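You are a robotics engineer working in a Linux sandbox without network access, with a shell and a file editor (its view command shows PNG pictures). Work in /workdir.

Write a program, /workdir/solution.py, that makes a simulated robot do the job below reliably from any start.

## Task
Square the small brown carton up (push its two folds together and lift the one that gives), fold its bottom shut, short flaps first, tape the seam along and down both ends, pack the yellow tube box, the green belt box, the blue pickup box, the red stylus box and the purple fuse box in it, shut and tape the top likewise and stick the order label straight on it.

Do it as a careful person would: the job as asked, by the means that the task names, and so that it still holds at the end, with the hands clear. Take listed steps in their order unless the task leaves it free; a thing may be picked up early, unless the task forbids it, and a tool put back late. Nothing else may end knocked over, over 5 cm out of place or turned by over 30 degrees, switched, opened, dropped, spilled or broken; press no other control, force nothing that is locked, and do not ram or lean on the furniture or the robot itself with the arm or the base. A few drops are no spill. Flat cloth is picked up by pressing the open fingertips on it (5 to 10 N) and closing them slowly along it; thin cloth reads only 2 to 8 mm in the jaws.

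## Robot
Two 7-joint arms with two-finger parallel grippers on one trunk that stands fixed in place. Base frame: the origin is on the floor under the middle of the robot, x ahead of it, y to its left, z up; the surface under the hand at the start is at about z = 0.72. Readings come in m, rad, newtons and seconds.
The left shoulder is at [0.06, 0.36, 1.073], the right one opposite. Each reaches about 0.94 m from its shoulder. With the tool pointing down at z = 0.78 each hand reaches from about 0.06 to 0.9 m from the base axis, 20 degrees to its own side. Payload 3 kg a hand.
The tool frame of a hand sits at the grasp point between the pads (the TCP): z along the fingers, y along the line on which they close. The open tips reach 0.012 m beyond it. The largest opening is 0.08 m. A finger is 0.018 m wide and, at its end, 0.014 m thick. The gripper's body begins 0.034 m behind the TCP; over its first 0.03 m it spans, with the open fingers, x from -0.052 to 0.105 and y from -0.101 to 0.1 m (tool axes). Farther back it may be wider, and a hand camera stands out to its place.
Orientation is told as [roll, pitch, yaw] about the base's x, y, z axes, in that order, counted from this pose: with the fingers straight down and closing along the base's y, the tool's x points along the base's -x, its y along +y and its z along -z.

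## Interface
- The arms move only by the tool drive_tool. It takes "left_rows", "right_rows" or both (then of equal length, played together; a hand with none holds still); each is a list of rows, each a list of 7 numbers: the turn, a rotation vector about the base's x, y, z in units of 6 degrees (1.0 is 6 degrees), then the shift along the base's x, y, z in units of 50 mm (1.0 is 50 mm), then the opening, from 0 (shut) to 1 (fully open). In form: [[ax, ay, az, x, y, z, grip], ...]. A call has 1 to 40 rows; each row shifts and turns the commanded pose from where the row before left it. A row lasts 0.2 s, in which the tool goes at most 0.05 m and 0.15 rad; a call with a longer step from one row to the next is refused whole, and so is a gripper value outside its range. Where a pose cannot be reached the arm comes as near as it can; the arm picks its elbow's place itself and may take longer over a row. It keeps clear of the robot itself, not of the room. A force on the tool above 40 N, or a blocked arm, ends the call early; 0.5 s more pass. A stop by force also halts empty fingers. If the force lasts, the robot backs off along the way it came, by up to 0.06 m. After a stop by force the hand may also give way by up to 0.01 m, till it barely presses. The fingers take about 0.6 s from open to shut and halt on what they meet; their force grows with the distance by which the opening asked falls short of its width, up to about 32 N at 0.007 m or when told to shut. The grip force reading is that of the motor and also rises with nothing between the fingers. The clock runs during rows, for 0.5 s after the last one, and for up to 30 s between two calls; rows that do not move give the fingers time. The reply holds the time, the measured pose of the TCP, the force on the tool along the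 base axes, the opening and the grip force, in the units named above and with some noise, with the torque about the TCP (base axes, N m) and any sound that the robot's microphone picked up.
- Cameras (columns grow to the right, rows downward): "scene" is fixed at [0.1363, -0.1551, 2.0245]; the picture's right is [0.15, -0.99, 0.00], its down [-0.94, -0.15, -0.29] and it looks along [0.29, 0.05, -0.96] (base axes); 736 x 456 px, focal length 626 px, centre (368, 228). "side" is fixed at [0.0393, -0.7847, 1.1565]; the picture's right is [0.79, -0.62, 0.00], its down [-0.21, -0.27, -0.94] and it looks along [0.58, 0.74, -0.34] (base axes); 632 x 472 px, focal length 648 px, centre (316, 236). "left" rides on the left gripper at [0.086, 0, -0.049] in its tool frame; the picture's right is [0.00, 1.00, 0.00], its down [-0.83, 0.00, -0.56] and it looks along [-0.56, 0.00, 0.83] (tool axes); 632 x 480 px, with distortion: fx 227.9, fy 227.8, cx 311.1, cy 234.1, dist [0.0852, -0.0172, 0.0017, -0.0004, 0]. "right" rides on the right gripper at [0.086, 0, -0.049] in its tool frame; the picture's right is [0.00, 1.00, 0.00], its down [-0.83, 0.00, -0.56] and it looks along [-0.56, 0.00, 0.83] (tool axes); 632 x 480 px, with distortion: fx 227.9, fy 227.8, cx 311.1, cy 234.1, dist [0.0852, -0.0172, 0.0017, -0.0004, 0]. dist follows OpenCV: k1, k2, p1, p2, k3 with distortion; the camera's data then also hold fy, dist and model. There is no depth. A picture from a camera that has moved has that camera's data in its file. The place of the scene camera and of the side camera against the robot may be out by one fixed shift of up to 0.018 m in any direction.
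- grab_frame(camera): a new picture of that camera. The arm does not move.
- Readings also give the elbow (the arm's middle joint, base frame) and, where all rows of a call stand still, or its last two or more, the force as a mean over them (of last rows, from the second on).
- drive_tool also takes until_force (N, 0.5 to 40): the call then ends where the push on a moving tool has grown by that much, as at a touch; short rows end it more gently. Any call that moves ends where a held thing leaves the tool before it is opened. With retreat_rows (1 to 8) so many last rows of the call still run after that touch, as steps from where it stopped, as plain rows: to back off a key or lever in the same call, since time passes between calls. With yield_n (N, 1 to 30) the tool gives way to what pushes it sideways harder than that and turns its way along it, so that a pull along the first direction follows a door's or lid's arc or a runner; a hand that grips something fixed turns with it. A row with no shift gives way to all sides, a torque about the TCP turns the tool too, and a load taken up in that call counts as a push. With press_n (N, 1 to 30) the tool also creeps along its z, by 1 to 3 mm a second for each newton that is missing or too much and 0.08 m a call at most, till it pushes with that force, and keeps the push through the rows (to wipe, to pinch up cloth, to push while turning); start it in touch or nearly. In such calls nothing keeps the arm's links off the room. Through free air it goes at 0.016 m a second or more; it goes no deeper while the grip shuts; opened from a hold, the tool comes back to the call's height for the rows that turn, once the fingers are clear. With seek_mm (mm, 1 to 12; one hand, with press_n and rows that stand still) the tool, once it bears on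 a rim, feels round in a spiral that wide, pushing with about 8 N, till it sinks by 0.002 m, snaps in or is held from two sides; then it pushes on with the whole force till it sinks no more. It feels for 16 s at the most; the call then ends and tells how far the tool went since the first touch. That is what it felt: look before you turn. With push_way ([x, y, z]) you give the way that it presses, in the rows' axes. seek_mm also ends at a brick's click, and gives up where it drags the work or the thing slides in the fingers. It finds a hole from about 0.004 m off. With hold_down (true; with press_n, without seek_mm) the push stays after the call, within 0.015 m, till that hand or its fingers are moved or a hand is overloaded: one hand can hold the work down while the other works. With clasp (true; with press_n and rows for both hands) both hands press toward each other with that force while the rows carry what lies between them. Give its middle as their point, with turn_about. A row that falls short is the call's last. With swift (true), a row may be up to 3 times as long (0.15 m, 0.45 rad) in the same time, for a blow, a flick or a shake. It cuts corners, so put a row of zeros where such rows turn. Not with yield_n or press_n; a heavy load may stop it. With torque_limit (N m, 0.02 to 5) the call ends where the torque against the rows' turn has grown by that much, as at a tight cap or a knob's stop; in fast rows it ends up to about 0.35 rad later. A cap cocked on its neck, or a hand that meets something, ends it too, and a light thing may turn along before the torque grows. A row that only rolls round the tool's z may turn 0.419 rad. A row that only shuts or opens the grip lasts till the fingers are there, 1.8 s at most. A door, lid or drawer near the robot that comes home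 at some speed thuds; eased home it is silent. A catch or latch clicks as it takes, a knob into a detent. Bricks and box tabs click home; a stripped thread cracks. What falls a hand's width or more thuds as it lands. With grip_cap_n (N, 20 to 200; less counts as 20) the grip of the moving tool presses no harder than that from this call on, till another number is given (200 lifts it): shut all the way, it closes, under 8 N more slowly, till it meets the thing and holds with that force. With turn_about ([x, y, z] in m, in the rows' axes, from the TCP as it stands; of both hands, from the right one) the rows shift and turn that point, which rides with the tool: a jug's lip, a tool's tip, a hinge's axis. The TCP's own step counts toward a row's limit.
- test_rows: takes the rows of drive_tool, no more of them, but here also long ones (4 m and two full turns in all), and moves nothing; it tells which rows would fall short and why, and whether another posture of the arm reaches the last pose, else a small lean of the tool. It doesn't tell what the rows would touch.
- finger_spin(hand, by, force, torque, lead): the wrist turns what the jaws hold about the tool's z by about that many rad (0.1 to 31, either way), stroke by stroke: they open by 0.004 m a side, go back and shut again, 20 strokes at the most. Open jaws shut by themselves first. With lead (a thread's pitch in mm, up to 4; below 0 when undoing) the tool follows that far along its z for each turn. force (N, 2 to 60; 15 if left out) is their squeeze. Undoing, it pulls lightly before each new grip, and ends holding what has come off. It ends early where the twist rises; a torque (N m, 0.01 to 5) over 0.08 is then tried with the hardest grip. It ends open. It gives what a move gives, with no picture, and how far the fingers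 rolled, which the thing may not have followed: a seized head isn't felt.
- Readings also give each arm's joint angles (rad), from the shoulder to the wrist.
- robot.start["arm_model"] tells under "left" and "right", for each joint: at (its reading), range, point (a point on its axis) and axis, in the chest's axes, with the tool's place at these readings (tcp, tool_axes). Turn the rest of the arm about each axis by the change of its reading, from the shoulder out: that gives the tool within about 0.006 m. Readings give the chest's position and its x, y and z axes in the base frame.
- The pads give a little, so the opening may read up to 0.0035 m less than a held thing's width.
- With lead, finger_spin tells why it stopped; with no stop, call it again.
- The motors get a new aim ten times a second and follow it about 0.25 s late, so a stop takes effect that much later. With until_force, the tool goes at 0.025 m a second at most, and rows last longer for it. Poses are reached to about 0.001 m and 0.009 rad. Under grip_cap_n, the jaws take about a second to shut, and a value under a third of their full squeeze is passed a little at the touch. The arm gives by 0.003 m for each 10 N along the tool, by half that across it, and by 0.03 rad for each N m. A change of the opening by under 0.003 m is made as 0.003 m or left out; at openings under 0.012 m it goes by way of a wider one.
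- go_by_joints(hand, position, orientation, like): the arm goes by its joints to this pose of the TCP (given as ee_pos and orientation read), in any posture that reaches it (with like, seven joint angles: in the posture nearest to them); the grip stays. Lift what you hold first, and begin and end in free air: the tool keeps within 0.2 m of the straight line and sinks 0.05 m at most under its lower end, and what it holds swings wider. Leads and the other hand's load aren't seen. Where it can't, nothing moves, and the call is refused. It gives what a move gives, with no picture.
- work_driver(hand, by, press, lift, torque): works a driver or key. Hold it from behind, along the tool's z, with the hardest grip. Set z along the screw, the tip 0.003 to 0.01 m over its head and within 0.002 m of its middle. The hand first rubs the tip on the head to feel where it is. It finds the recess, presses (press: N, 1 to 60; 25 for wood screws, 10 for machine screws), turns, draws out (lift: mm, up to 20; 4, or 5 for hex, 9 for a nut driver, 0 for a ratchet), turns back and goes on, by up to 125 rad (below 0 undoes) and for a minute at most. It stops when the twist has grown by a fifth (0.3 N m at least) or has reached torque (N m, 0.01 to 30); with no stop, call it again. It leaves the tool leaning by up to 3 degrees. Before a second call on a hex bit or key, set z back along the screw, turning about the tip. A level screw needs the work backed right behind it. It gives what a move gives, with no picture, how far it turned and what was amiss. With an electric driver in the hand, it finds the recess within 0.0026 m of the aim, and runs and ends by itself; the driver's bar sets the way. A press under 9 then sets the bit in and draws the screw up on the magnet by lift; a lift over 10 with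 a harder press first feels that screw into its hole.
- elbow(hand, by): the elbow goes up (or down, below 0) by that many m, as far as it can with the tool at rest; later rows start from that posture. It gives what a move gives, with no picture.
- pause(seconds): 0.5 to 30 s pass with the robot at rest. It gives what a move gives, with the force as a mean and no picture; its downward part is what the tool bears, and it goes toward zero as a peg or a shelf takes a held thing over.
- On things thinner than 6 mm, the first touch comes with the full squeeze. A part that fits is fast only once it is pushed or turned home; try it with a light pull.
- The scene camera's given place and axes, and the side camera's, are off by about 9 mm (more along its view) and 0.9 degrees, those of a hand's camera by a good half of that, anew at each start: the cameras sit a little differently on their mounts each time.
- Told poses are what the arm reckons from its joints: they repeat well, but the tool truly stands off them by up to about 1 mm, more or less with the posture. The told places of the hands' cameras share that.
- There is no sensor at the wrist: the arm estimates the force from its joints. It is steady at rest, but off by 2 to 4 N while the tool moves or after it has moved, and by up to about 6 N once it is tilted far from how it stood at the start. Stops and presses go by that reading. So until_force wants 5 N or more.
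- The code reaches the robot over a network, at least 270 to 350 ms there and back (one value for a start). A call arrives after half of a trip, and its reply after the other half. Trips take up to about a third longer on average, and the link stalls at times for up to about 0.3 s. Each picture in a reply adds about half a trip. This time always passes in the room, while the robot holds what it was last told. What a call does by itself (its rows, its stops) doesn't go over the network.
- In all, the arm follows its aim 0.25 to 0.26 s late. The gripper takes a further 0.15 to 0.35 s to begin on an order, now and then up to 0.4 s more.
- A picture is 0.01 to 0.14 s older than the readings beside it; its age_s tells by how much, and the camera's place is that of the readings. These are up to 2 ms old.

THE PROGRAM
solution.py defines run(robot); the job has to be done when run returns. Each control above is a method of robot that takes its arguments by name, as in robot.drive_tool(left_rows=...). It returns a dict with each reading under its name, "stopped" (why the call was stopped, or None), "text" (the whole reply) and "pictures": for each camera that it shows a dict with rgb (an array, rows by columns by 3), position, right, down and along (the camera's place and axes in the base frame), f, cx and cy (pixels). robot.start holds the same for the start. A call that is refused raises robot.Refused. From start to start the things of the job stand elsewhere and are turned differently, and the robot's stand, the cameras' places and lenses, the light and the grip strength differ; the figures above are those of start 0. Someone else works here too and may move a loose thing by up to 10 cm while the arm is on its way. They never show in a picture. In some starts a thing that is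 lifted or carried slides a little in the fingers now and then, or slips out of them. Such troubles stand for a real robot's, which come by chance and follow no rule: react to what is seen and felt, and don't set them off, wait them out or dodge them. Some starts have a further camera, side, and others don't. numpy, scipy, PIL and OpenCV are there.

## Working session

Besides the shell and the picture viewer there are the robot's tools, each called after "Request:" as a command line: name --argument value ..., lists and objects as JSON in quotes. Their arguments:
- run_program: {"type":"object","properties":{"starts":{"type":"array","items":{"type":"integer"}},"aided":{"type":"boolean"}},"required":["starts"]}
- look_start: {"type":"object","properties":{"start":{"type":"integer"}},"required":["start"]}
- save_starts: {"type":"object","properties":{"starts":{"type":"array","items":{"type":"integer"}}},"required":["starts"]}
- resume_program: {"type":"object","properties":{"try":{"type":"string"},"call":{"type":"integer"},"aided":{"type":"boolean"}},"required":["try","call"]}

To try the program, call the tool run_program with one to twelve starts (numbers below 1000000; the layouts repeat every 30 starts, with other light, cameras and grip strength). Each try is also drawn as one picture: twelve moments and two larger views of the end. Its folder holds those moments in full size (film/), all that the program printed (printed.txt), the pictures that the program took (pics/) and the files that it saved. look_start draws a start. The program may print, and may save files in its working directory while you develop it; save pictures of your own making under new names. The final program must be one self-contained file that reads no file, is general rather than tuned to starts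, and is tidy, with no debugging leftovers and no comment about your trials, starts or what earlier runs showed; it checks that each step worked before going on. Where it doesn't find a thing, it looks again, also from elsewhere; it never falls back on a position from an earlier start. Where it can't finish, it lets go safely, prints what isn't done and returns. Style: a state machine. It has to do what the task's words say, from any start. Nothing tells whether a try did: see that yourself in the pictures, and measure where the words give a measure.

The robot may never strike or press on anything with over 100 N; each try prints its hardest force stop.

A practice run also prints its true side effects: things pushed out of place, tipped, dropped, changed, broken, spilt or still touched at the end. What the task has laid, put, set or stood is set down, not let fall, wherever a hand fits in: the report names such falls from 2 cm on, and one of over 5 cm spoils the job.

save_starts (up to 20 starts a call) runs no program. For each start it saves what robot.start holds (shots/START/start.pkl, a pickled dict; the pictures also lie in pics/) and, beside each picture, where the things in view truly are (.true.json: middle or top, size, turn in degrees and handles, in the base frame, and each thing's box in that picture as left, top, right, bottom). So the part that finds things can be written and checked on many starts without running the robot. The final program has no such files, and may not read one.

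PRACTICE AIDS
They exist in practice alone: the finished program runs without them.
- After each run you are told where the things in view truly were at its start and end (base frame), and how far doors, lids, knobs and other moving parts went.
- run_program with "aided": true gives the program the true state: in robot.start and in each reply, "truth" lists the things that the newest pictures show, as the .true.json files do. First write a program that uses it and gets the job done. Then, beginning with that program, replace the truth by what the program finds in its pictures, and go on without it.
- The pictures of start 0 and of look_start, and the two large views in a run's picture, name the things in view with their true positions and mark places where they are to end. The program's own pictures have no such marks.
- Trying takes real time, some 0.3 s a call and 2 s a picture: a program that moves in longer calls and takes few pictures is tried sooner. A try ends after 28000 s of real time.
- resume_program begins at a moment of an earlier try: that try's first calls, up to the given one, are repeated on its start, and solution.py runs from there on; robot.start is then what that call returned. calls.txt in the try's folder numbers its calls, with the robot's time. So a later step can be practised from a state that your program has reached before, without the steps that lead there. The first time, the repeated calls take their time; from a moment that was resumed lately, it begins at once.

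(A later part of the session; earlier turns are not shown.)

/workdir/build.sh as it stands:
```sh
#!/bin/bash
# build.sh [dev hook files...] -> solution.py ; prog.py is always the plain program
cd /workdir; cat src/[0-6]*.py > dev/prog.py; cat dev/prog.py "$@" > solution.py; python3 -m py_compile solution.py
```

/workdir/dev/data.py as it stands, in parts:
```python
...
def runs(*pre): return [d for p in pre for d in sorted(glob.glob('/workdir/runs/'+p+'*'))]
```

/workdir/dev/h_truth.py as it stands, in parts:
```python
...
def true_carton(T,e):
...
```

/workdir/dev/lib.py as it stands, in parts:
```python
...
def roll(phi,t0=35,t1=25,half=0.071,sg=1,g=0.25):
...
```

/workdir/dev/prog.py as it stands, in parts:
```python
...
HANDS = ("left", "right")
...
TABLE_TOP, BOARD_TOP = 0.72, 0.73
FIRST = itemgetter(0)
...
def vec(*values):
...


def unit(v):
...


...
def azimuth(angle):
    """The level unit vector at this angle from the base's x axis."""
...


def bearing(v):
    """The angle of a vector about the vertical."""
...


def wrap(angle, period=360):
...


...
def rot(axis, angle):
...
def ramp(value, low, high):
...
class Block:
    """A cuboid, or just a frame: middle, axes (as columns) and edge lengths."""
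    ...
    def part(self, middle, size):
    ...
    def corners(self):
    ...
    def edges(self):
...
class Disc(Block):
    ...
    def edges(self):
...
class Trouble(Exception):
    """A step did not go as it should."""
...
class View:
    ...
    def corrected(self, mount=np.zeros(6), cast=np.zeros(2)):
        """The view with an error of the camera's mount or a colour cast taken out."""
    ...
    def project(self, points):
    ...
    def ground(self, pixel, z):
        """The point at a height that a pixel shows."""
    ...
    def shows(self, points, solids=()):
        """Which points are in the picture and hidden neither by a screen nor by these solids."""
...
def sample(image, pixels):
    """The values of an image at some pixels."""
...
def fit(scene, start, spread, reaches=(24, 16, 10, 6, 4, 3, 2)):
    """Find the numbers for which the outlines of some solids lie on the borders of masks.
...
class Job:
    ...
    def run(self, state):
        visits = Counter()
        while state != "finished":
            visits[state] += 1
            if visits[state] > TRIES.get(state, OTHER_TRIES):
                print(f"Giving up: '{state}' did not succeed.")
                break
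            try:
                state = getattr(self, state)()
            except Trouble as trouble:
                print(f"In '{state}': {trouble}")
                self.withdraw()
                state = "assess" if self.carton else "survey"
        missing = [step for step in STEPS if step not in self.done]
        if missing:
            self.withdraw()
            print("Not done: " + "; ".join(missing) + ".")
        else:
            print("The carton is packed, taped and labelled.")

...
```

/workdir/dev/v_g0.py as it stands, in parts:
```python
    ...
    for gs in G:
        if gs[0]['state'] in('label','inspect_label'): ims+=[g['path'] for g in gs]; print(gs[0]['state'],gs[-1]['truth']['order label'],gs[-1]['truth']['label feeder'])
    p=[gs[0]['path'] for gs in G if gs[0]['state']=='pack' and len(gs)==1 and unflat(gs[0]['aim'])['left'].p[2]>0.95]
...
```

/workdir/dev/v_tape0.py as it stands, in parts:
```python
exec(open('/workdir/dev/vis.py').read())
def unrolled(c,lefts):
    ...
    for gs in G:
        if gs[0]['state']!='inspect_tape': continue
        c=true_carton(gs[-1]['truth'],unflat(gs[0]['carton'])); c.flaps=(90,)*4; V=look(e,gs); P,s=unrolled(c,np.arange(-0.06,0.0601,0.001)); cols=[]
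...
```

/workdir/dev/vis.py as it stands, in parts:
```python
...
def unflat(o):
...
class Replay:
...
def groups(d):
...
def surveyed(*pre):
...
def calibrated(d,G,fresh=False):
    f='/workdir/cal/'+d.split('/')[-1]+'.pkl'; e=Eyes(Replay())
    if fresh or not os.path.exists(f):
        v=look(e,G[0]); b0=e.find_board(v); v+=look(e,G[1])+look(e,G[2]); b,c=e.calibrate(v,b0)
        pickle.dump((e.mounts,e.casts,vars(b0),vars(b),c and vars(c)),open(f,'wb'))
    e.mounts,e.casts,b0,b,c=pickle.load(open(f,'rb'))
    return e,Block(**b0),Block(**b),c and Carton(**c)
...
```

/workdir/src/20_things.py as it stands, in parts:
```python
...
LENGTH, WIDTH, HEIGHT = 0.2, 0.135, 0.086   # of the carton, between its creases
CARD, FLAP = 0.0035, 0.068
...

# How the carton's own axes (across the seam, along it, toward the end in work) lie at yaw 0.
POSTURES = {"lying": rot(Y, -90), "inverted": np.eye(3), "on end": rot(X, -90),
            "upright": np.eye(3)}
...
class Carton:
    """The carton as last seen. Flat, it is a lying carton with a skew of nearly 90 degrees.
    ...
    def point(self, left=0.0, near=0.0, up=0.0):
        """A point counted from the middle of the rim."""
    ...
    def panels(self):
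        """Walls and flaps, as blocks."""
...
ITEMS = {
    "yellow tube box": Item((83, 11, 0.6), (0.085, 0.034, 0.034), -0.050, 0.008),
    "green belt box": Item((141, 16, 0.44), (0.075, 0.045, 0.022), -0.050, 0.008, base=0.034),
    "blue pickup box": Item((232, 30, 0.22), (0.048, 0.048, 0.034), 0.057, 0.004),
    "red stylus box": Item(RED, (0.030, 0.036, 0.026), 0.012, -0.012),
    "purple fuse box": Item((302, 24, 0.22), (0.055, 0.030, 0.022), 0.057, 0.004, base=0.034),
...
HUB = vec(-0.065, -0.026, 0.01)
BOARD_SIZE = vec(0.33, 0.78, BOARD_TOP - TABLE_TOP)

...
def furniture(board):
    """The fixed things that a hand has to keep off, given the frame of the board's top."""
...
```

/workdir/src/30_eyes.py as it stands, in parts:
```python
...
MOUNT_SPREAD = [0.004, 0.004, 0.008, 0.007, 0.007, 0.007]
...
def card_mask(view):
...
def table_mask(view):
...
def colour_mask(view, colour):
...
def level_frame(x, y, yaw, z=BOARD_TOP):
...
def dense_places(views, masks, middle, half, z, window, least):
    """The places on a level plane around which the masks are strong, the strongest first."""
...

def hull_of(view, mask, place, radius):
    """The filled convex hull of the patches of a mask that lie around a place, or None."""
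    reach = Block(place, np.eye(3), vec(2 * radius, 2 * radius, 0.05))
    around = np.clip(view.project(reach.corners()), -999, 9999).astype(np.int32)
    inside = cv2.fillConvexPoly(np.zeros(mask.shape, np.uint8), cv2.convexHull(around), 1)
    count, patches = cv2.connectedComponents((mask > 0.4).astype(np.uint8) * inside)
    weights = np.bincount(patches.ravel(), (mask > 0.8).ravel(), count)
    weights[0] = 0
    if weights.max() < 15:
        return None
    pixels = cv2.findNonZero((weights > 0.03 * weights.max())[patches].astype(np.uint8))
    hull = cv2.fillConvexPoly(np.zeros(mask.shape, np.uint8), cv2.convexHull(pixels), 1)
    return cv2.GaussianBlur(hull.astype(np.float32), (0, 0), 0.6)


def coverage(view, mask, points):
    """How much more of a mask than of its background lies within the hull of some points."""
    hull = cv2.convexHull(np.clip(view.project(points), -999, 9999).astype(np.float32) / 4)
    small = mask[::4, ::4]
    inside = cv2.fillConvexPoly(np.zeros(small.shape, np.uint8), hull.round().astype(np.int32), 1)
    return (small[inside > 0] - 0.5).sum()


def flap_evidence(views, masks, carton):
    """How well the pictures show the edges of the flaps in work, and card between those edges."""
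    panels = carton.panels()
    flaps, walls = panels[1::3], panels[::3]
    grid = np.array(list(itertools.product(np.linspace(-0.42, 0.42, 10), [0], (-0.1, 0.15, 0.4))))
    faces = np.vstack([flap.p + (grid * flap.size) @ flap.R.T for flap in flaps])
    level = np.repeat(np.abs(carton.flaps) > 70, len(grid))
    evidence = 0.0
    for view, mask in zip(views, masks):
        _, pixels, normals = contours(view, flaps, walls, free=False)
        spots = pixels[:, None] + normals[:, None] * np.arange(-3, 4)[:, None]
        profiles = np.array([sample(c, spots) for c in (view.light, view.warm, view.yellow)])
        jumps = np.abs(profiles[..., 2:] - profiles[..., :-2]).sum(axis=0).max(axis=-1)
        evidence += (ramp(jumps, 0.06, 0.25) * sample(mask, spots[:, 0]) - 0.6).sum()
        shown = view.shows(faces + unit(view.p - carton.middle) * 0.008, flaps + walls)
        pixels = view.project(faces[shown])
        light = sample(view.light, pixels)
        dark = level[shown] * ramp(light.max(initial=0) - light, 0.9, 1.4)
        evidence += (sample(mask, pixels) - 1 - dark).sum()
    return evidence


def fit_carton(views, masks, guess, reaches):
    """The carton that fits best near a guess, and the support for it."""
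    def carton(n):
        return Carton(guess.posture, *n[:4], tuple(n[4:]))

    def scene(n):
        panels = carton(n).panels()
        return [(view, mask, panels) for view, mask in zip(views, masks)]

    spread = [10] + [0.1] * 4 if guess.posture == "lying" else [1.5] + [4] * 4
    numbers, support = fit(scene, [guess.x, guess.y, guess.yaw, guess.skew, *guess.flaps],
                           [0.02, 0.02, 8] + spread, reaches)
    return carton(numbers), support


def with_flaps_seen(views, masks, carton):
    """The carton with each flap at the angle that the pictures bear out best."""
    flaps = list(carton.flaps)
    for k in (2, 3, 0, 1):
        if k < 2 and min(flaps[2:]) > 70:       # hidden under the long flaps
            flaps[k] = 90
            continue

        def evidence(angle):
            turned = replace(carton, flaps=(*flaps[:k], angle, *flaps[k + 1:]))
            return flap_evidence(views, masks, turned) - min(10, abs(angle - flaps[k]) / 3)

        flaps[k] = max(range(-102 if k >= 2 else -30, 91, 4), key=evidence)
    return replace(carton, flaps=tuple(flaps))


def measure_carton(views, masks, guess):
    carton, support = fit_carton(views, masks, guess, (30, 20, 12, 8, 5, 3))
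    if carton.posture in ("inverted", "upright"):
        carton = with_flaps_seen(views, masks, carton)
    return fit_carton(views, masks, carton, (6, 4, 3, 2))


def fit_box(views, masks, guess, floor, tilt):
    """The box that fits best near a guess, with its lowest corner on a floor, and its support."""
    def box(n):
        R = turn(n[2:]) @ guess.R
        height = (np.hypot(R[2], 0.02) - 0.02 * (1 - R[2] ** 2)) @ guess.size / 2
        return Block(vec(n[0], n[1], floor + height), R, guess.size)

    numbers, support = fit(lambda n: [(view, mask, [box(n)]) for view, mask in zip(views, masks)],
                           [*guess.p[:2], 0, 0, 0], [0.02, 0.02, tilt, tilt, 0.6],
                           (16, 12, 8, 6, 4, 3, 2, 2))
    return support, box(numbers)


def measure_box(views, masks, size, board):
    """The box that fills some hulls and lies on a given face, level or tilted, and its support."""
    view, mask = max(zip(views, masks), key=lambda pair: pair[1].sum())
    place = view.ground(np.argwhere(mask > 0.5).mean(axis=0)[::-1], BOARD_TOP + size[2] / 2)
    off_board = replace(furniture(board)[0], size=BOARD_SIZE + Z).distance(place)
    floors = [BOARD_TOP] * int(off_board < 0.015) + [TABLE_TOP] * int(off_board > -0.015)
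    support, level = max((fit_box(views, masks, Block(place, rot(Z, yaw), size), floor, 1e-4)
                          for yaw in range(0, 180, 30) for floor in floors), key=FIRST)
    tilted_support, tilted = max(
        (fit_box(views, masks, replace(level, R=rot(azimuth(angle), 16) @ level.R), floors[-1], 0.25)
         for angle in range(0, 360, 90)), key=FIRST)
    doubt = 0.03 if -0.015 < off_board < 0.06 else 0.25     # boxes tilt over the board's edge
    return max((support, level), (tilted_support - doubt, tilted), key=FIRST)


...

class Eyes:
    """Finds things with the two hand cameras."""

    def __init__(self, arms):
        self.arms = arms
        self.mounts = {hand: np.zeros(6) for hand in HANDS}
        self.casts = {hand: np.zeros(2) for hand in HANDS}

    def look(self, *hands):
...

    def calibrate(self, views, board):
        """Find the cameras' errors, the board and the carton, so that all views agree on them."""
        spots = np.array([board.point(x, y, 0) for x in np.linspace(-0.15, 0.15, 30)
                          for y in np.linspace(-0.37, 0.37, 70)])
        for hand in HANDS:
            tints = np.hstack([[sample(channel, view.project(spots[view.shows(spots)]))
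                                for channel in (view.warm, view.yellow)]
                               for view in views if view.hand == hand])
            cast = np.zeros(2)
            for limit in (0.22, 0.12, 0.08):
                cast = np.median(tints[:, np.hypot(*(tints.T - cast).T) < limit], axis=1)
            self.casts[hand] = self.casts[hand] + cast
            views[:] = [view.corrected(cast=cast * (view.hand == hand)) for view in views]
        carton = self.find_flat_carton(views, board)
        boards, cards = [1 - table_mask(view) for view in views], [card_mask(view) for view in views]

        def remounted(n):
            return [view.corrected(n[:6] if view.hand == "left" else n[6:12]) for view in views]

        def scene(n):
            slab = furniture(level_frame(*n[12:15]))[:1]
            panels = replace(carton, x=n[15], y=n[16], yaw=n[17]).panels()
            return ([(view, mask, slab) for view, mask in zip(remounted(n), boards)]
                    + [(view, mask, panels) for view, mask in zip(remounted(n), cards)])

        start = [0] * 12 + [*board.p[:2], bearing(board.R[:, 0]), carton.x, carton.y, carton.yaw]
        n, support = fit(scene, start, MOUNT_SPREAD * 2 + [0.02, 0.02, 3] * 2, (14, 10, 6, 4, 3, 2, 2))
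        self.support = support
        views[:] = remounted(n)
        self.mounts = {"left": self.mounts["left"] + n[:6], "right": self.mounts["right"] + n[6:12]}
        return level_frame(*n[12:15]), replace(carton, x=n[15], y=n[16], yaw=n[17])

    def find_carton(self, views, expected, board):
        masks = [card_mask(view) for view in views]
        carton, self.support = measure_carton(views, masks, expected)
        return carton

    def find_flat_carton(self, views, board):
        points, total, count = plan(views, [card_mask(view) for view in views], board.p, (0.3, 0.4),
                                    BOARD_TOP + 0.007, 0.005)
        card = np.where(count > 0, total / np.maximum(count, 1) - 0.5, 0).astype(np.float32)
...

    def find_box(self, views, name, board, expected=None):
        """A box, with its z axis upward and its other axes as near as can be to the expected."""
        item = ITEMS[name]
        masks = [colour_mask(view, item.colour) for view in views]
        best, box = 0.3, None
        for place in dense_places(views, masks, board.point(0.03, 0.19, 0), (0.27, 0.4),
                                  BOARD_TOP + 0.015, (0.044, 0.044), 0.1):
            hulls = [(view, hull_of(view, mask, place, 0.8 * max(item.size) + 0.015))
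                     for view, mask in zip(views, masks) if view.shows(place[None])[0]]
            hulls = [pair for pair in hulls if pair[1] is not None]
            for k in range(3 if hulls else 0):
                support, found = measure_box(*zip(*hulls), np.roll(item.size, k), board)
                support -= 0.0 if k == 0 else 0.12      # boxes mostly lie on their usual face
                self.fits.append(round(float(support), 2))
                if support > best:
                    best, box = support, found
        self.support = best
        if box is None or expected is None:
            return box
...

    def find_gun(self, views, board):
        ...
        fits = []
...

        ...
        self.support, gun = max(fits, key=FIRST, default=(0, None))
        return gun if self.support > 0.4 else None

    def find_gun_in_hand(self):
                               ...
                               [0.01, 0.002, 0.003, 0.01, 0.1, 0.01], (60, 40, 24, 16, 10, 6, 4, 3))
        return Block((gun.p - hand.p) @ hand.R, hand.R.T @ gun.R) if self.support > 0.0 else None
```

View /workdir/v/a.png

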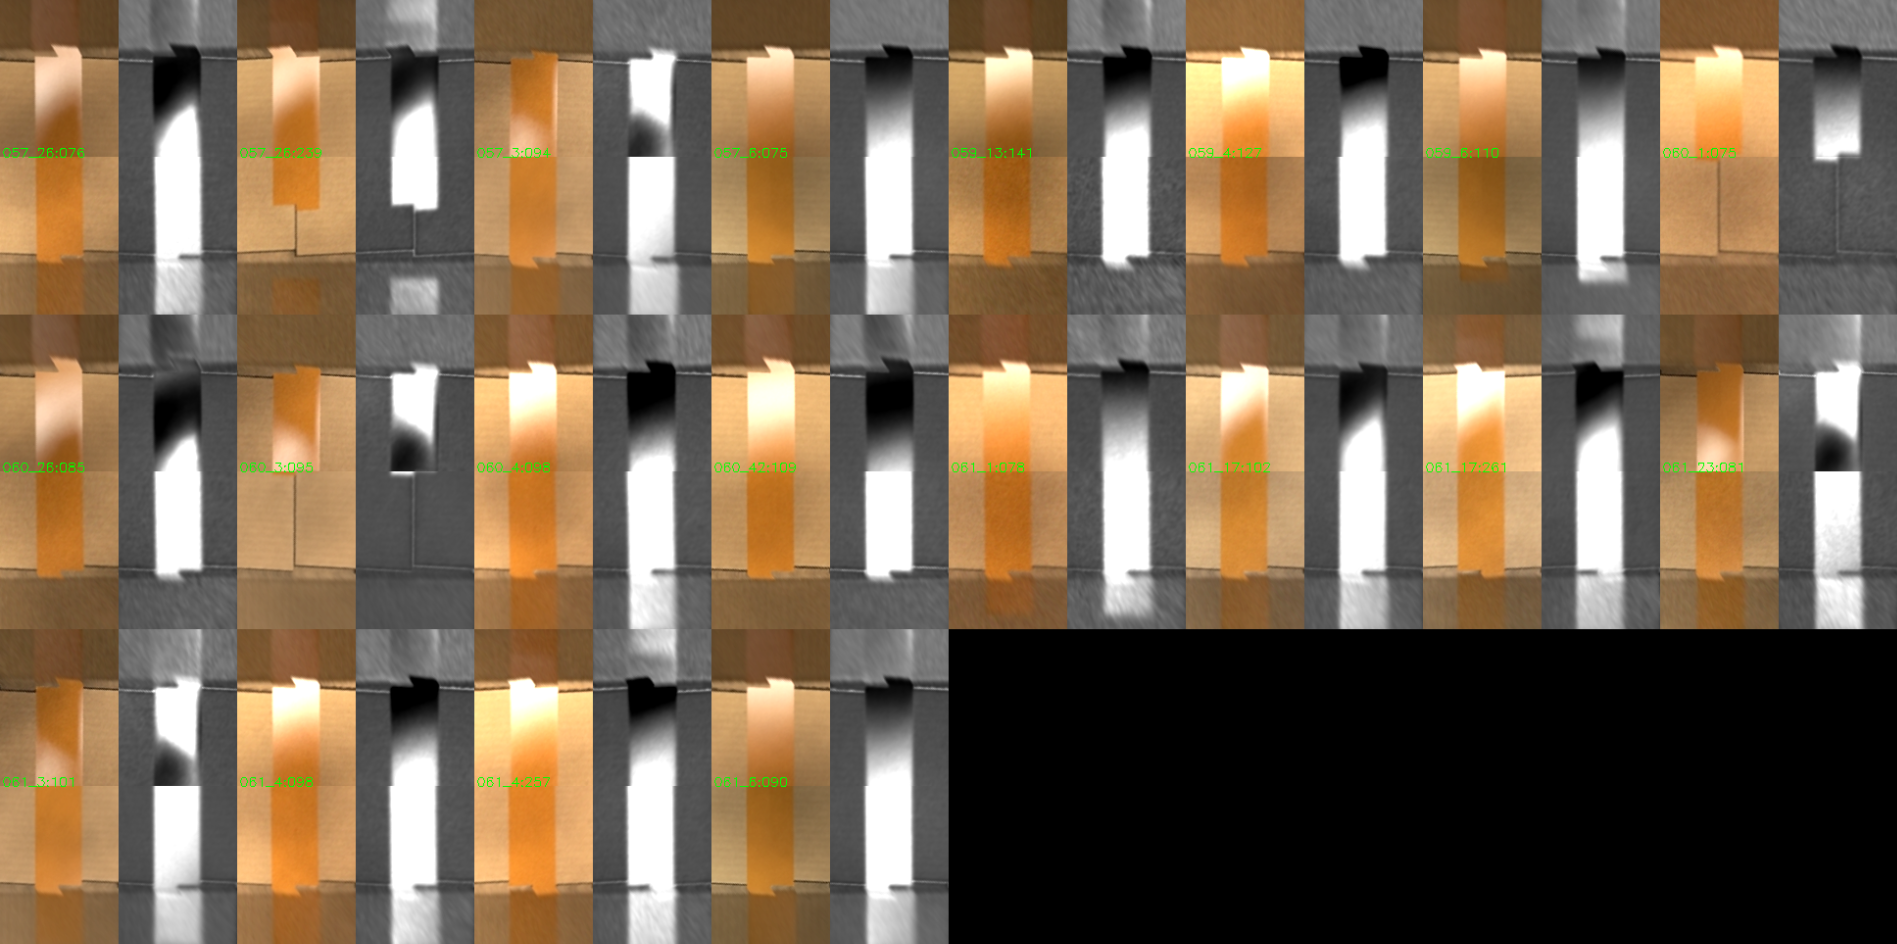

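```bash
cd /workdir; export OMP_NUM_THREADS=1; python3 - <<'E'
s=open('src/30_eyes.py').read()
s=s.replace('''class Eyes:''','''def fit_label(views, guess):
    """The white label that lies near a guess, or None."""
    hulls = []
    for view in views:
        inside = region(view, guess.part((0, 0, 0), (0.13, 0.1, 0.01))) > 0
        if inside.any():
            white = (ramp(view.light - np.percentile(view.light[inside], 90), -0.32, -0.12)
                     * ramp(np.hypot(view.warm, view.yellow), 0.3, 0.2))
            hulls += [(view, hull) for hull in [hull_of(white * inside)] if hull is not None]

    def label(n):
        return replace(guess, p=guess.p + vec(*n[:2], 0), R=rot(Z, n[2]) @ guess.R)

    if not hulls:
        return None
    numbers, support = fit(lambda n: [(view, hull, [label(n)]) for view, hull in hulls],
                           np.zeros(3), [0.02, 0.02, 15])
    Eyes.label_support = support
    return label(numbers) if support > 0.5 else None


def tape_contrast(view, carton, near, up):
    """How much the middle of the carton differs from both its sides at a place along the seam."""
    across = azimuth(carton.yaw - carton.skew)
    way = Z if up < 0 else carton.near
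    points = np.array([[carton.point(0, near, up) + across * (left + side) + way * ahead
                        for side in np.linspace(-0.008, 0.008, 5)
                        for ahead in np.linspace(-0.006, 0.006, 5)] for left in (-0.043, 0, 0.043)])
    if not view.shows(points + unit(view.p - points[1, 12]) * 0.01, carton.panels()).all():
        return 0.0
    shades = np.array([np.median(sample(channel, view.project(points)), axis=1)
                       for channel in (view.warm, view.yellow / 2, view.light / 4)])
    return np.linalg.norm(shades @ vec(-0.5, 1, -0.5))


class Eyes:''')
a=s.index('def hull_of('); b=s.index('def coverage(')
s=s[:a]+'''def region(view, block):
    """A mask of the part of a picture that a block would fill."""
    outline = cv2.convexHull(np.clip(view.project(block.corners()), -999, 9999).astype(np.int32))
    return cv2.fillConvexPoly(np.zeros(view.light.shape, np.uint8), outline, 1)


def hull_of(mask, more=0.0):
    """The filled hull of a mask's larger patches and of what adjoins them in another, or None."""
    count, patches = cv2.connectedComponents((np.maximum(mask, more) > 0.4).astype(np.uint8))
    weights = np.bincount(patches.ravel(), (mask > 0.8).ravel(), count)
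    if weights.max() < 15:
        return None
    pixels = cv2.findNonZero((weights > 0.03 * weights.max())[patches].astype(np.uint8))
    hull = cv2.fillConvexPoly(np.zeros(mask.shape, np.uint8), cv2.convexHull(pixels), 1)
    return cv2.GaussianBlur(hull.astype(np.float32), (0, 0), 0.6)


def box_hulls(views, masks, space, glare):
    """The views that show a box within a space, each with its hull; glare counts if asked for."""
    hulls = []
    for view, mask in zip(views, masks):
        if view.shows(space.p[None])[0]:
            inside = region(view, space)
            bright = view.light > np.median(view.light[inside > 0]) + 0.3
            hull = hull_of(mask * inside, glare * inside * bright * (1 - card_mask(view)))
            if hull is not None:
                hulls.append((view, hull))
    return hulls


'''+s[b:]
s=s.replace('''def measure_box(views, masks, size, board):''','''def measure_box(hulls, size, board):''').replace('''    view, mask = max(zip(views, masks), key=lambda pair: pair[1].sum())
    place = view.ground(np.argwhere(mask''','''    view, hull = max(hulls, key=lambda pair: pair[1].sum())
    place = view.ground(np.argwhere(hull''').replace("fit_box(views, masks,","fit_box(hulls,").replace("[(view, mask, [box(n)]) for view, mask in zip(views, masks)]","[(view, hull, [box(n)]) for view, hull in hulls]")
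a=s.index('        best, box = 0.3, None'); b=s.index('        self.support = best')
s=s[:a]+'''        places = dense_places(views, masks, board.point(0.03, 0.19, 0), (0.27, 0.4),
                              BOARD_TOP + 0.015, (0.044, 0.044), 0.04)
        side = 1.6 * max(item.size) + 0.03
        best, box = 0.35, None
        for place, face, glare in itertools.product(places, range(3), (False, True)):
            doubt = 0.12 * (face > 0) + 0.05 * glare        # boxes mostly lie on their usual face
            hulls = best + doubt < 0.85 and box_hulls(
                views, masks, Block(place, np.eye(3), vec(side, side, 0.05)), glare)
            if hulls:
                support, found = measure_box(hulls, np.roll(item.size, face), board)
                self.fits.append(round(float(support), 2))
                if support - doubt > best:
                    best, box = support - doubt, found
'''+s[b:]
s=s.replace('''        return gun if self.support > 0.4 else None''','''        return gun if self.support > 0.65 else None''').replace("if self.support > 0.0 else None","if self.support > 0.3 else None")
s=s.rstrip()+'''

    def find_label(self, views, board):
        return fit_label(views, board.part((0.063, -0.208, 0.075), LABEL_SIZE))

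    def shows_inside(self, views, carton, name):
        """Whether a box's colour shows within the carton."""
        bottom = Block(carton.point(0, 0, -0.05), rot(Z, carton.yaw), vec(0.11, 0.19, 0.05))
        self.count = [(colour_mask(view, ITEMS[name].colour) * region(view, bottom)).sum()
                      for view in views]
        return max(self.count) > 40

    def taped(self, views, carton):
        """Whether tape shows all along the seam and down both ends."""
        wall = LENGTH / 2 + CARD
        places = [(-wall, -0.022), *((near, 0.002) for near in (-0.075, -0.025, 0.025, 0.075)),
                  (wall, -0.022)]
        self.contrast = [max(tape_contrast(view, carton, *place) for view in views) for place in places]
        return min(self.contrast) > 0.04

    def labelled(self, views, carton):
        """Whether the label lies on the carton's top, in line with its edges."""
        R = rot(Z, carton.yaw - 90)
        label = fit_label(views, Block(carton.point(0.036, 0, 0.003), R, LABEL_SIZE))
        self.label = label
        return label is not None and abs(wrap(bearing(label.R[:, 0]) - carton.yaw, 90)) < 8


'''
open('src/30_eyes.py','w').write(s)
s=open('src/20_things.py').read()
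s=s.replace('BOARD_SIZE = ','LABEL_SIZE = vec(0.09, 0.06, 0.0004)\nBOARD_SIZE = ')
open('src/20_things.py','w').write(s)
E
./build.sh; cat > dev/v_chk.py <<'E'
exec(open('/workdir/dev/vis.py').read())
for d in runs(*sys.argv[1:]):
    try: G=groups(d)
    except Exception: continue
    e=Eyes(Replay()); sv=[x for x in surveyed(d.split('/')[-1]) if x[0]==d]; b=None; ins=[]
    if sv: e,_,b,_=calibrated(*sv[0])
    for gs in G:
        g=gs[-1]; st=g['state']; nm=d.split('/')[-1].replace('start','')+':'+gs[0]['path'][-12:-9]; ex=unflat(g['carton'])
        if st=='inspect_tape':
            V=look(e,gs); c=e.find_carton(V,ex,b) if sv else replace(true_carton(g['truth'],ex),flaps=(90,)*4); print(nm,e.taped(V,c),np.round(e.contrast,3))
        if st=='label' and b:
            l=e.find_label(look(e,gs),b); t=g['truth']['order label']; print(nm,'label s%.2f'%Eyes.label_support,l and (np.round((l.p-t['centre'])*1000,1),round(bearing(l.R[:,0])-t['yaw']-90,1)))
        if st=='inspect_label' and b:
            V=look(e,gs); c=e.find_carton(V,ex,b); ok=e.labelled(V,c); l=e.label; t=g['truth']['order label']; print(nm,'labelled',ok,'s%.2f'%Eyes.label_support,l and (np.round((l.p-t['centre'])*1000,1),round(bearing(l.R[:,0])-t['yaw']-90,1),round(wrap(bearing(l.R[:,0])-c.yaw,90),1)))
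        if st=='pack' and len(gs)==1 and unflat(g['aim'])['left'].p[2]>0.95 and b:
            V=look(e,gs); ins.append([(e.shows_inside(V,ex,n),int(e.count[0]))[1] for n in ITEMS])
    if ins: print(nm,'inside',ins)
E
python3 dev/v_chk.py 057 059 060 061 | sed 's/np.float64//g; s/array//g'
```

```text
057_26:076 True [0.093 0.441 0.447 0.397 0.351 0.23 ]
057_26:239 False [0.114 0.426 0.441 0.416 0.008 0.127]
057_26:43_ label s1.00 (([ 0.5, -0.1, -0. ]), 0.5)
057_26:252 label s0.50 None
057_26:252 inside [[0, 0, 0, 0, 0], [1401, 0, 0, 14, 0], [264, 1517, 0, 15, 0], [104, 3106, 571, 43, 10], [180, 2693, 615, 270, 44], [105, 3202, 164, 462, 555]]
057_3:094 False [0.007 0.42  0.403 0.378 0.322 0.242]
057_3:238 inside [[1585, 0, 0, 2, 0], [335, 1694, 0, 3, 0], [57, 3411, 601, 81, 31], [150, 2873, 640, 188, 88], [57, 3504, 84, 592, 621]]
057_6:075 False [0.008 0.424 0.444 0.408 0.387 0.21 ]
059_13:141 False [0.086 0.    0.    0.    0.    0.009]
059_4:127 False [0.013 0.447 0.461 0.407 0.404 0.005]
059_6:110 True [0.095 0.434 0.448 0.414 0.393 0.047]
060_1:075 False [0.005 0.409 0.448 0.018 0.022 0.006]
060_26:085 False [0.102 0.44  0.453 0.433 0.361 0.012]
060_3:095 False [0.006 0.411 0.402 0.015 0.014 0.008]
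060_4:098 True [0.086 0.435 0.448 0.411 0.375 0.26 ]
060_42:109 False [0.1   0.421 0.449 0.445 0.421 0.005]
061_1:078 True [0.093 0.432 0.446 0.438 0.427 0.219]
061_17:102 True [0.087 0.433 0.429 0.402 0.369 0.21 ]
061_17:261 True [0.116 0.414 0.429 0.403 0.372 0.205]
061_17:65_ label s1.00 (([-0.4, -0.5, -0. ]), 0.2)
061_17:276 labelled True s0.85 (([0.4, 0.9, 1. ]), 0.3, (0.6))
061_17:276 inside [[2570, 0, 0, 10, 0], [344, 1484, 0, 12, 0], [98, 3532, 628, 20, 29], [312, 2484, 705, 195, 29], [122, 3509, 251, 377, 576]]
061_23:081 True [0.093 0.448 0.423 0.369 0.289 0.285]
061_23:277 inside [[1610, 0, 0, 12, 0], [272, 1765, 0, 8, 0], [91, 3438, 754, 53, 25], [226, 3321, 688, 454, 80], [97, 3449, 213, 692, 803]]
061_3:101 True [0.102 0.416 0.401 0.377 0.317 0.238]
061_3:279 inside [[1535, 0, 0, 0, 0], [298, 1702, 0, 7, 0], [71, 3545, 761, 134, 21], [217, 2889, 721, 571, 100], [76, 3653, 180, 643, 734]]
061_4:098 True [0.089 0.439 0.443 0.399 0.384 0.235]
061_4:257 True [0.106 0.426 0.438 0.417 0.397 0.25 ]
061_4:61_ label s1.00 (([ 0.4, -1.3, -0. ]), -0.4)
061_4:271 labelled True s0.78 (([0.1, 0.1, 0. ]), -0.5, (-0.2))
061_4:271 inside [[1449, 0, 0, 14, 0], [314, 1522, 0, 28, 0], [130, 3096, 728, 86, 30], [127, 2906, 747, 476, 46], [145, 3055, 262, 575, 708]]
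061_6:090 True [0.087 0.436 0.452 0.41  0.393 0.208]
```

```bash
cd /workdir; export OMP_NUM_THREADS=1; python3 - <<'E'
s=open('src/30_eyes.py').read()
a=s.index('def measure_carton('); b=s.index('def fit_box(')
s=s[:a]+'''def measure_carton(views, masks, guess, flaps_known=False):
    _, carton = fit_carton(views, masks, guess, (30, 20, 12, 8, 5, 3))
    if carton.posture in ("inverted", "upright") and not flaps_known:
        carton = with_flaps_seen(views, masks, carton)
    return fit_carton(views, masks, carton, (6, 4, 3, 2))


def carton_guesses(views, masks, expected, board):
    """For each way that the carton may lie, the place on the board where it covers most card."""
    kinds = [Carton("lying", 0, 0, 0, skew) for skew in (88, 60, 30, 0)]
    kinds += [expected if posture == expected.posture else Carton(posture, 0, 0, 100)
              for posture in ("inverted", "on end", "upright")]
    places = [board.point(x, y, 0) * vec(1, 1, 0)
              for x in np.arange(-0.15, 0.16, 0.03) for y in np.arange(-0.24, 0.31, 0.03)]
    for kind in kinds:
        guesses = []
        for yaw in kind.yaw + np.arange(-90, 90, 15):
            shape = replace(kind, x=0, y=0, yaw=yaw)
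            points = np.vstack([panel.corners() for panel in shape.panels()])
            guesses += [(sum(coverage(view, mask, points + place) for view, mask in zip(views, masks)),
                         replace(shape, x=place[0], y=place[1])) for place in places]
        yield max(guesses, key=FIRST)[1]


'''+s[b:]
s=s.replace("    return carton(numbers), support\n","    return support, carton(numbers)\n").replace('"""The carton that fits best near a guess, and the support for it."""','"""The support for the carton that fits best near a guess, and that carton."""')
a=s.index('    def calibrate('); b=s.index('    def find_box(')
s=s[:a]+'''    def calibrate(self, views, board):
        """Find the cameras' errors, the board and the flat carton, so that all views agree.

        Returns the corrected views, the board and the carton.
        """
        casts = {hand: colour_cast([view for view in views if view.hand == hand], board)
                 for hand in HANDS}
        views = [view.corrected(cast=casts[view.hand]) for view in views]
        boards, cards = [1 - table_mask(view) for view in views], [card_mask(view) for view in views]
        places = dense_places(views, cards, board.p, (0.3, 0.4), BOARD_TOP + 0.007, (0.22, 0.335), 0.5)
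        if not places:
            raise Trouble("the carton is not in sight")

        def remounted(n):
            return [view.corrected(n[:6] if view.hand == "left" else n[6:12]) for view in views]

        def scene(n):
            slab, panels = furniture(level_frame(*n[12:15]))[:1], Carton("lying", *n[15:], 88).panels()
            return ([(view, mask, slab) for view, mask in zip(remounted(n), boards)]
                    + [(view, mask, panels) for view, mask in zip(remounted(n), cards)])

        yaw = bearing(board.R[:, 0])
        n, self.support = fit(scene, [0] * 12 + [*board.p[:2], yaw, *places[0][:2], yaw],
                         MOUNT_SPREAD * 2 + [0.02, 0.02, 3] * 2, (14, 10, 6, 4, 3, 2, 2))
        if self.support < 0.5:
            raise Trouble("the views do not agree on the board and the carton")
        for hand, mount in zip(HANDS, (n[:6], n[6:12])):
            self.mounts[hand] += mount
            self.casts[hand] += casts[hand]
        return remounted(n), level_frame(*n[12:15]), Carton("lying", *n[15:], 88)

    def find_carton(self, views, expected, board, flaps_known=False):
        masks = [card_mask(view) for view in views]
        fits = [measure_carton(views, masks, expected, flaps_known)]
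        if fits[0][0] < 0.5:
            for guess in carton_guesses(views, masks, expected, board):
                support, carton = measure_carton(views, masks, guess)
                fits.append((support - 0.1 * (carton.posture != expected.posture), carton))
        self.fits = [round(float(f[0]), 2) for f in fits]
        self.support, carton = max(fits, key=FIRST)
        return carton if self.support > 0.4 else None

'''+s[b:]
s=s.replace('''def region(view, block):''','''def colour_cast(views, board):
    """The tint that the grey board has in one camera's views."""
    spots = np.array([board.point(x, y, 0) for x in np.linspace(-0.15, 0.15, 30)
                      for y in np.linspace(-0.37, 0.37, 70)])
    tints = np.hstack([[sample(channel, view.project(spots[view.shows(spots)]))
                        for channel in (view.warm, view.yellow)] for view in views]).T
    cast = np.zeros(2)
    for limit in (0.22, 0.12, 0.08):
        grey = np.linalg.norm(tints - cast, axis=1) < limit
        cast = np.median(tints[grey], axis=0) if grey.any() else cast
    return cast


def region(view, block):''')
s=s.replace("return label(numbers) if support > 0.5","return label(numbers) if support > 0.6").replace("min(self.contrast) > 0.04","min(self.contrast) > 0.055")
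s=s.replace('''[(colour_mask(view, ITEMS[name].colour) * region(view, bottom)).sum()
                      for view in views]''','''[cv2.erode(colour_mask(view, ITEMS[name].colour) * region(view, bottom),
                                np.ones((3, 3))).sum() for view in views]''').replace("max(self.count) > 40","max(self.count) > 25")
s=s.replace("level = np.repeat(np.abs(carton.flaps) > 70","level = np.repeat(np.abs(carton.flaps) > FOLDED").replace("min(flaps[2:]) > 70: ","min(flaps[2:]) > FOLDED: ")
open('src/30_eyes.py','w').write(s)
s=open('src/20_things.py').read()
s=s.replace('''
# How the carton's own''','''FOLDED = 70                                 # a flap that is seen beyond this angle is shut

# How the carton's own''')
open('src/20_things.py','w').write(s)
s=open('dev/vis.py').read()
s=s.replace("b,c=e.calibrate(v,b0)","_,b,c=e.calibrate(v,b0)")
open('dev/vis.py','w').write(s)
E
./build.sh; cat dev/v_cal.py; python3 dev/v_cal.py 061 057 | tail -14;  python3 dev/v_chk.py 057 061 | grep inside; time python3 dev/v_cart.py 057
```

```text
exec(open('/workdir/dev/vis.py').read())
E=[]
for d,G in list(surveyed(*sys.argv[1:])):
    t=time.time(); e,b0,b,c=calibrated(d,G,True); T=G[2][1]['truth']; tb=true_board(T); tc=true_carton(T,None)
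    r=[*((b0.p-tb.p)[:2]*1000),*((b.p-tb.p)[:2]*1000),bearing(b.R[:,0])-bearing(tb.R[:,0]),(c.x-tc.x)*1000,(c.y-tc.y)*1000,c.yaw-tc.yaw]; E.append(r)
    print(d.split('/')[-1].ljust(12),' '.join('%5.1f'%v for v in r),'s%.2f'%e.support,*[np.r_[np.round(m[:3]*1000),np.round(np.degrees(m[3:]),1)] for m in e.mounts.values()],'%.0fs'%(time.time()-t))
print(np.round(np.mean(E,0),1),np.round(np.std(E,0),1))
061_start1    -5.0  -5.0  -1.4   0.9   0.1  -0.7  -0.3  -0.0 s0.84 [ 3.  -2.  -3.  -0.1  0.1 -0.1] [ -2.   -2.  -10.    0.4   0.2   0.1] 2s
061_start17   -3.0   4.0  -1.2   0.4   0.1  -0.3  -0.6  -0.0 s0.84 [-3.  -4.  -4.  -0.2  0.  -0.2] [-4.  -2.  -9.  -0.2  0.5  0.5] 2s
061_start23   -5.0   0.0  -0.8  -0.4  -0.1  -0.1  -0.9  -0.1 s0.81 [ 2.  -2.   9.  -0.   0.3 -0.3] [ 0.   0.   9.  -0.3 -0.1  0.5] 2s
061_start3    -5.0  -5.0  -0.8  -0.3  -0.0  -0.1  -1.0  -0.0 s0.80 [ 6.  -4.   3.  -0.3  0.4 -0.2] [-3.  -2.   2.  -0.5 -0.3 -0.2] 2s
061_start4    -5.0   0.0  -1.7  -1.4  -0.3  -0.2  -0.9  -0.3 s0.81 [3.  2.  1.  0.  0.1 0.3] [ -1.    1.  -12.    0.1  -0.3   0.7] 2s
061_start58   -5.0   0.0  -0.8   0.1  -0.4   0.3  -1.0  -0.4 s0.84 [ 3.  -1.  -8.  -0.3 -0.3  0.5] [-3.   1.   7.   0.2 -0.2 -0. ] 2s
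061_start6    -5.0  -5.0  -1.1   0.5  -0.1  -0.3  -0.6  -0.2 s0.85 [ 4.   1.   4.  -0.1  0.1  0.5] [-3.   1.  -0.   0.4  0.6 -0.1] 2s
057_start1    -5.0  -5.0  -1.4   1.0   0.1  -0.6  -0.2  -0.0 s0.84 [ 3.  -2.  -3.  -0.1  0.1 -0.1] [ -2.   -2.  -10.    0.4   0.2   0.1] 2s
057_start12   -7.0  -6.0  -0.9  -0.9   0.1   0.7  -0.9   0.1 s0.85 [-0.  -0.  -1.  -0.4  0.6 -0.3] [ 4.   3.  10.   0.2 -0.2 -0.1] 2s
057_start18    0.0   0.0  -0.1   0.9   0.1   0.7  -0.1   0.1 s0.80 [-0.  -0.  -9.  -0.1  0.3  0.2] [-0.  -1.  -4.   0.1  0.3  0.7] 2s
057_start26   -5.0   5.0  -0.7   0.3  -0.0   0.1  -0.5  -0.1 s0.82 [-6.   5.  -4.   0.2 -0.4 -0. ] [-2.  -1.  -2.  -0.1 -0.1  0.2] 2s
057_start3    -5.0   0.0  -1.0   0.0   0.0  -0.3  -0.8   0.0 s0.79 [ 6.  -4.   3.  -0.3  0.4 -0.2] [-3.  -3.   2.  -0.5 -0.3 -0.2] 1s
057_start6    -5.0  -5.0  -1.1   0.4  -0.1  -0.3  -0.6  -0.2 s0.85 [ 4.   1.   4.  -0.2  0.1  0.5] [-3.   1.  -0.   0.4  0.6 -0.1] 1s
[-4.6 -1.7 -1.   0.1 -0.  -0.1 -0.6 -0.1] [1.5 3.6 0.4 0.7 0.2 0.4 0.3 0.1]
057_26:252 inside [[0, 0, 0, 0, 0], [973, 0, 0, 0, 0], [131, 1026, 0, 0, 0], [3, 2319, 348, 1, 0], [56, 1989, 394, 87, 0], [3, 2396, 57, 232, 339]]
057_3:238 inside [[1116, 0, 0, 0, 0], [204, 1153, 0, 0, 0], [2, 2550, 352, 0, 0], [61, 2110, 359, 41, 4], [1, 2633, 29, 266, 313]]
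061_17:276 inside [[2339, 0, 0, 0, 0], [225, 1009, 0, 0, 0], [0, 2723, 433, 0, 0], [145, 1835, 458, 77, 0], [4, 2671, 140, 203, 327]]
061_23:277 inside [[1133, 0, 0, 0, 0], [158, 1198, 0, 0, 0], [3, 2557, 486, 0, 0], [92, 2479, 437, 251, 7], [5, 2571, 109, 411, 460]]
061_3:279 inside [[1076, 0, 0, 0, 0], [154, 1153, 0, 0, 0], [0, 2664, 483, 4, 0], [101, 2132, 470, 207, 4], [0, 2783, 76, 297, 427]]
061_4:271 inside [[1012, 0, 0, 0, 0], [155, 1050, 0, 0, 0], [8, 2318, 485, 2, 0], [13, 2180, 497, 218, 0], [14, 2274, 130, 246, 422]]
('assess', 'lying') 9 mean [ 0.5 -0.2 -0.3  0.1] sd [0.4 0.6 0.4 0.4 0.  0.  0.  0. ] smin 0.74
('assess', 'inverted') 11 mean [-0.8  0.5 -0.3 -0.1] sd [0.7 0.8 0.4 0.4 1.2 0.9 2.  0.9] smin 0.71
('fold_long', 'inverted') 6 mean [-0.9  1.1 -0.1 -0.3] sd [0.8 1.1 0.2 0.2 0.  0.7 1.1 0.6] smin 0.84
('inspect_t', 'inverted') 3 mean [ 0.4 -0.4  0.2  1.2] sd [0.7 0.5 0.5 0.  1.3 0.6 1.7 0.7] smin 0.66
('assess', 'upright') 12 mean [ 0.4 -0.2  0.  -0.1] sd [0.7 0.5 0.1 0.6 0.7 0.8 1.7 0.9] smin 0.72
('pack', 'upright') 11 mean [-1.3 -1.5 -0.5 -0.8] sd [0.8 0.9 0.3 0.3 1.  0.4 1.6 1. ] smin 0.67
('fold_long', 'upright') 3 mean [ 0.2 -0.2 -0.2 -0.1] sd [0.9 0.4 0.2 0.3 0.3 1.9 1.6 1. ] smin 0.70
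('inspect_t', 'upright') 1 mean [1.1 0.  0.2 0.8] sd [0. 0. 0. 0. 0. 0. 0. 0.] smin 0.76
0 bad of 56 time 1.4
real	0m44.385s
user	1m19.216s
sys	0m0.585s
```

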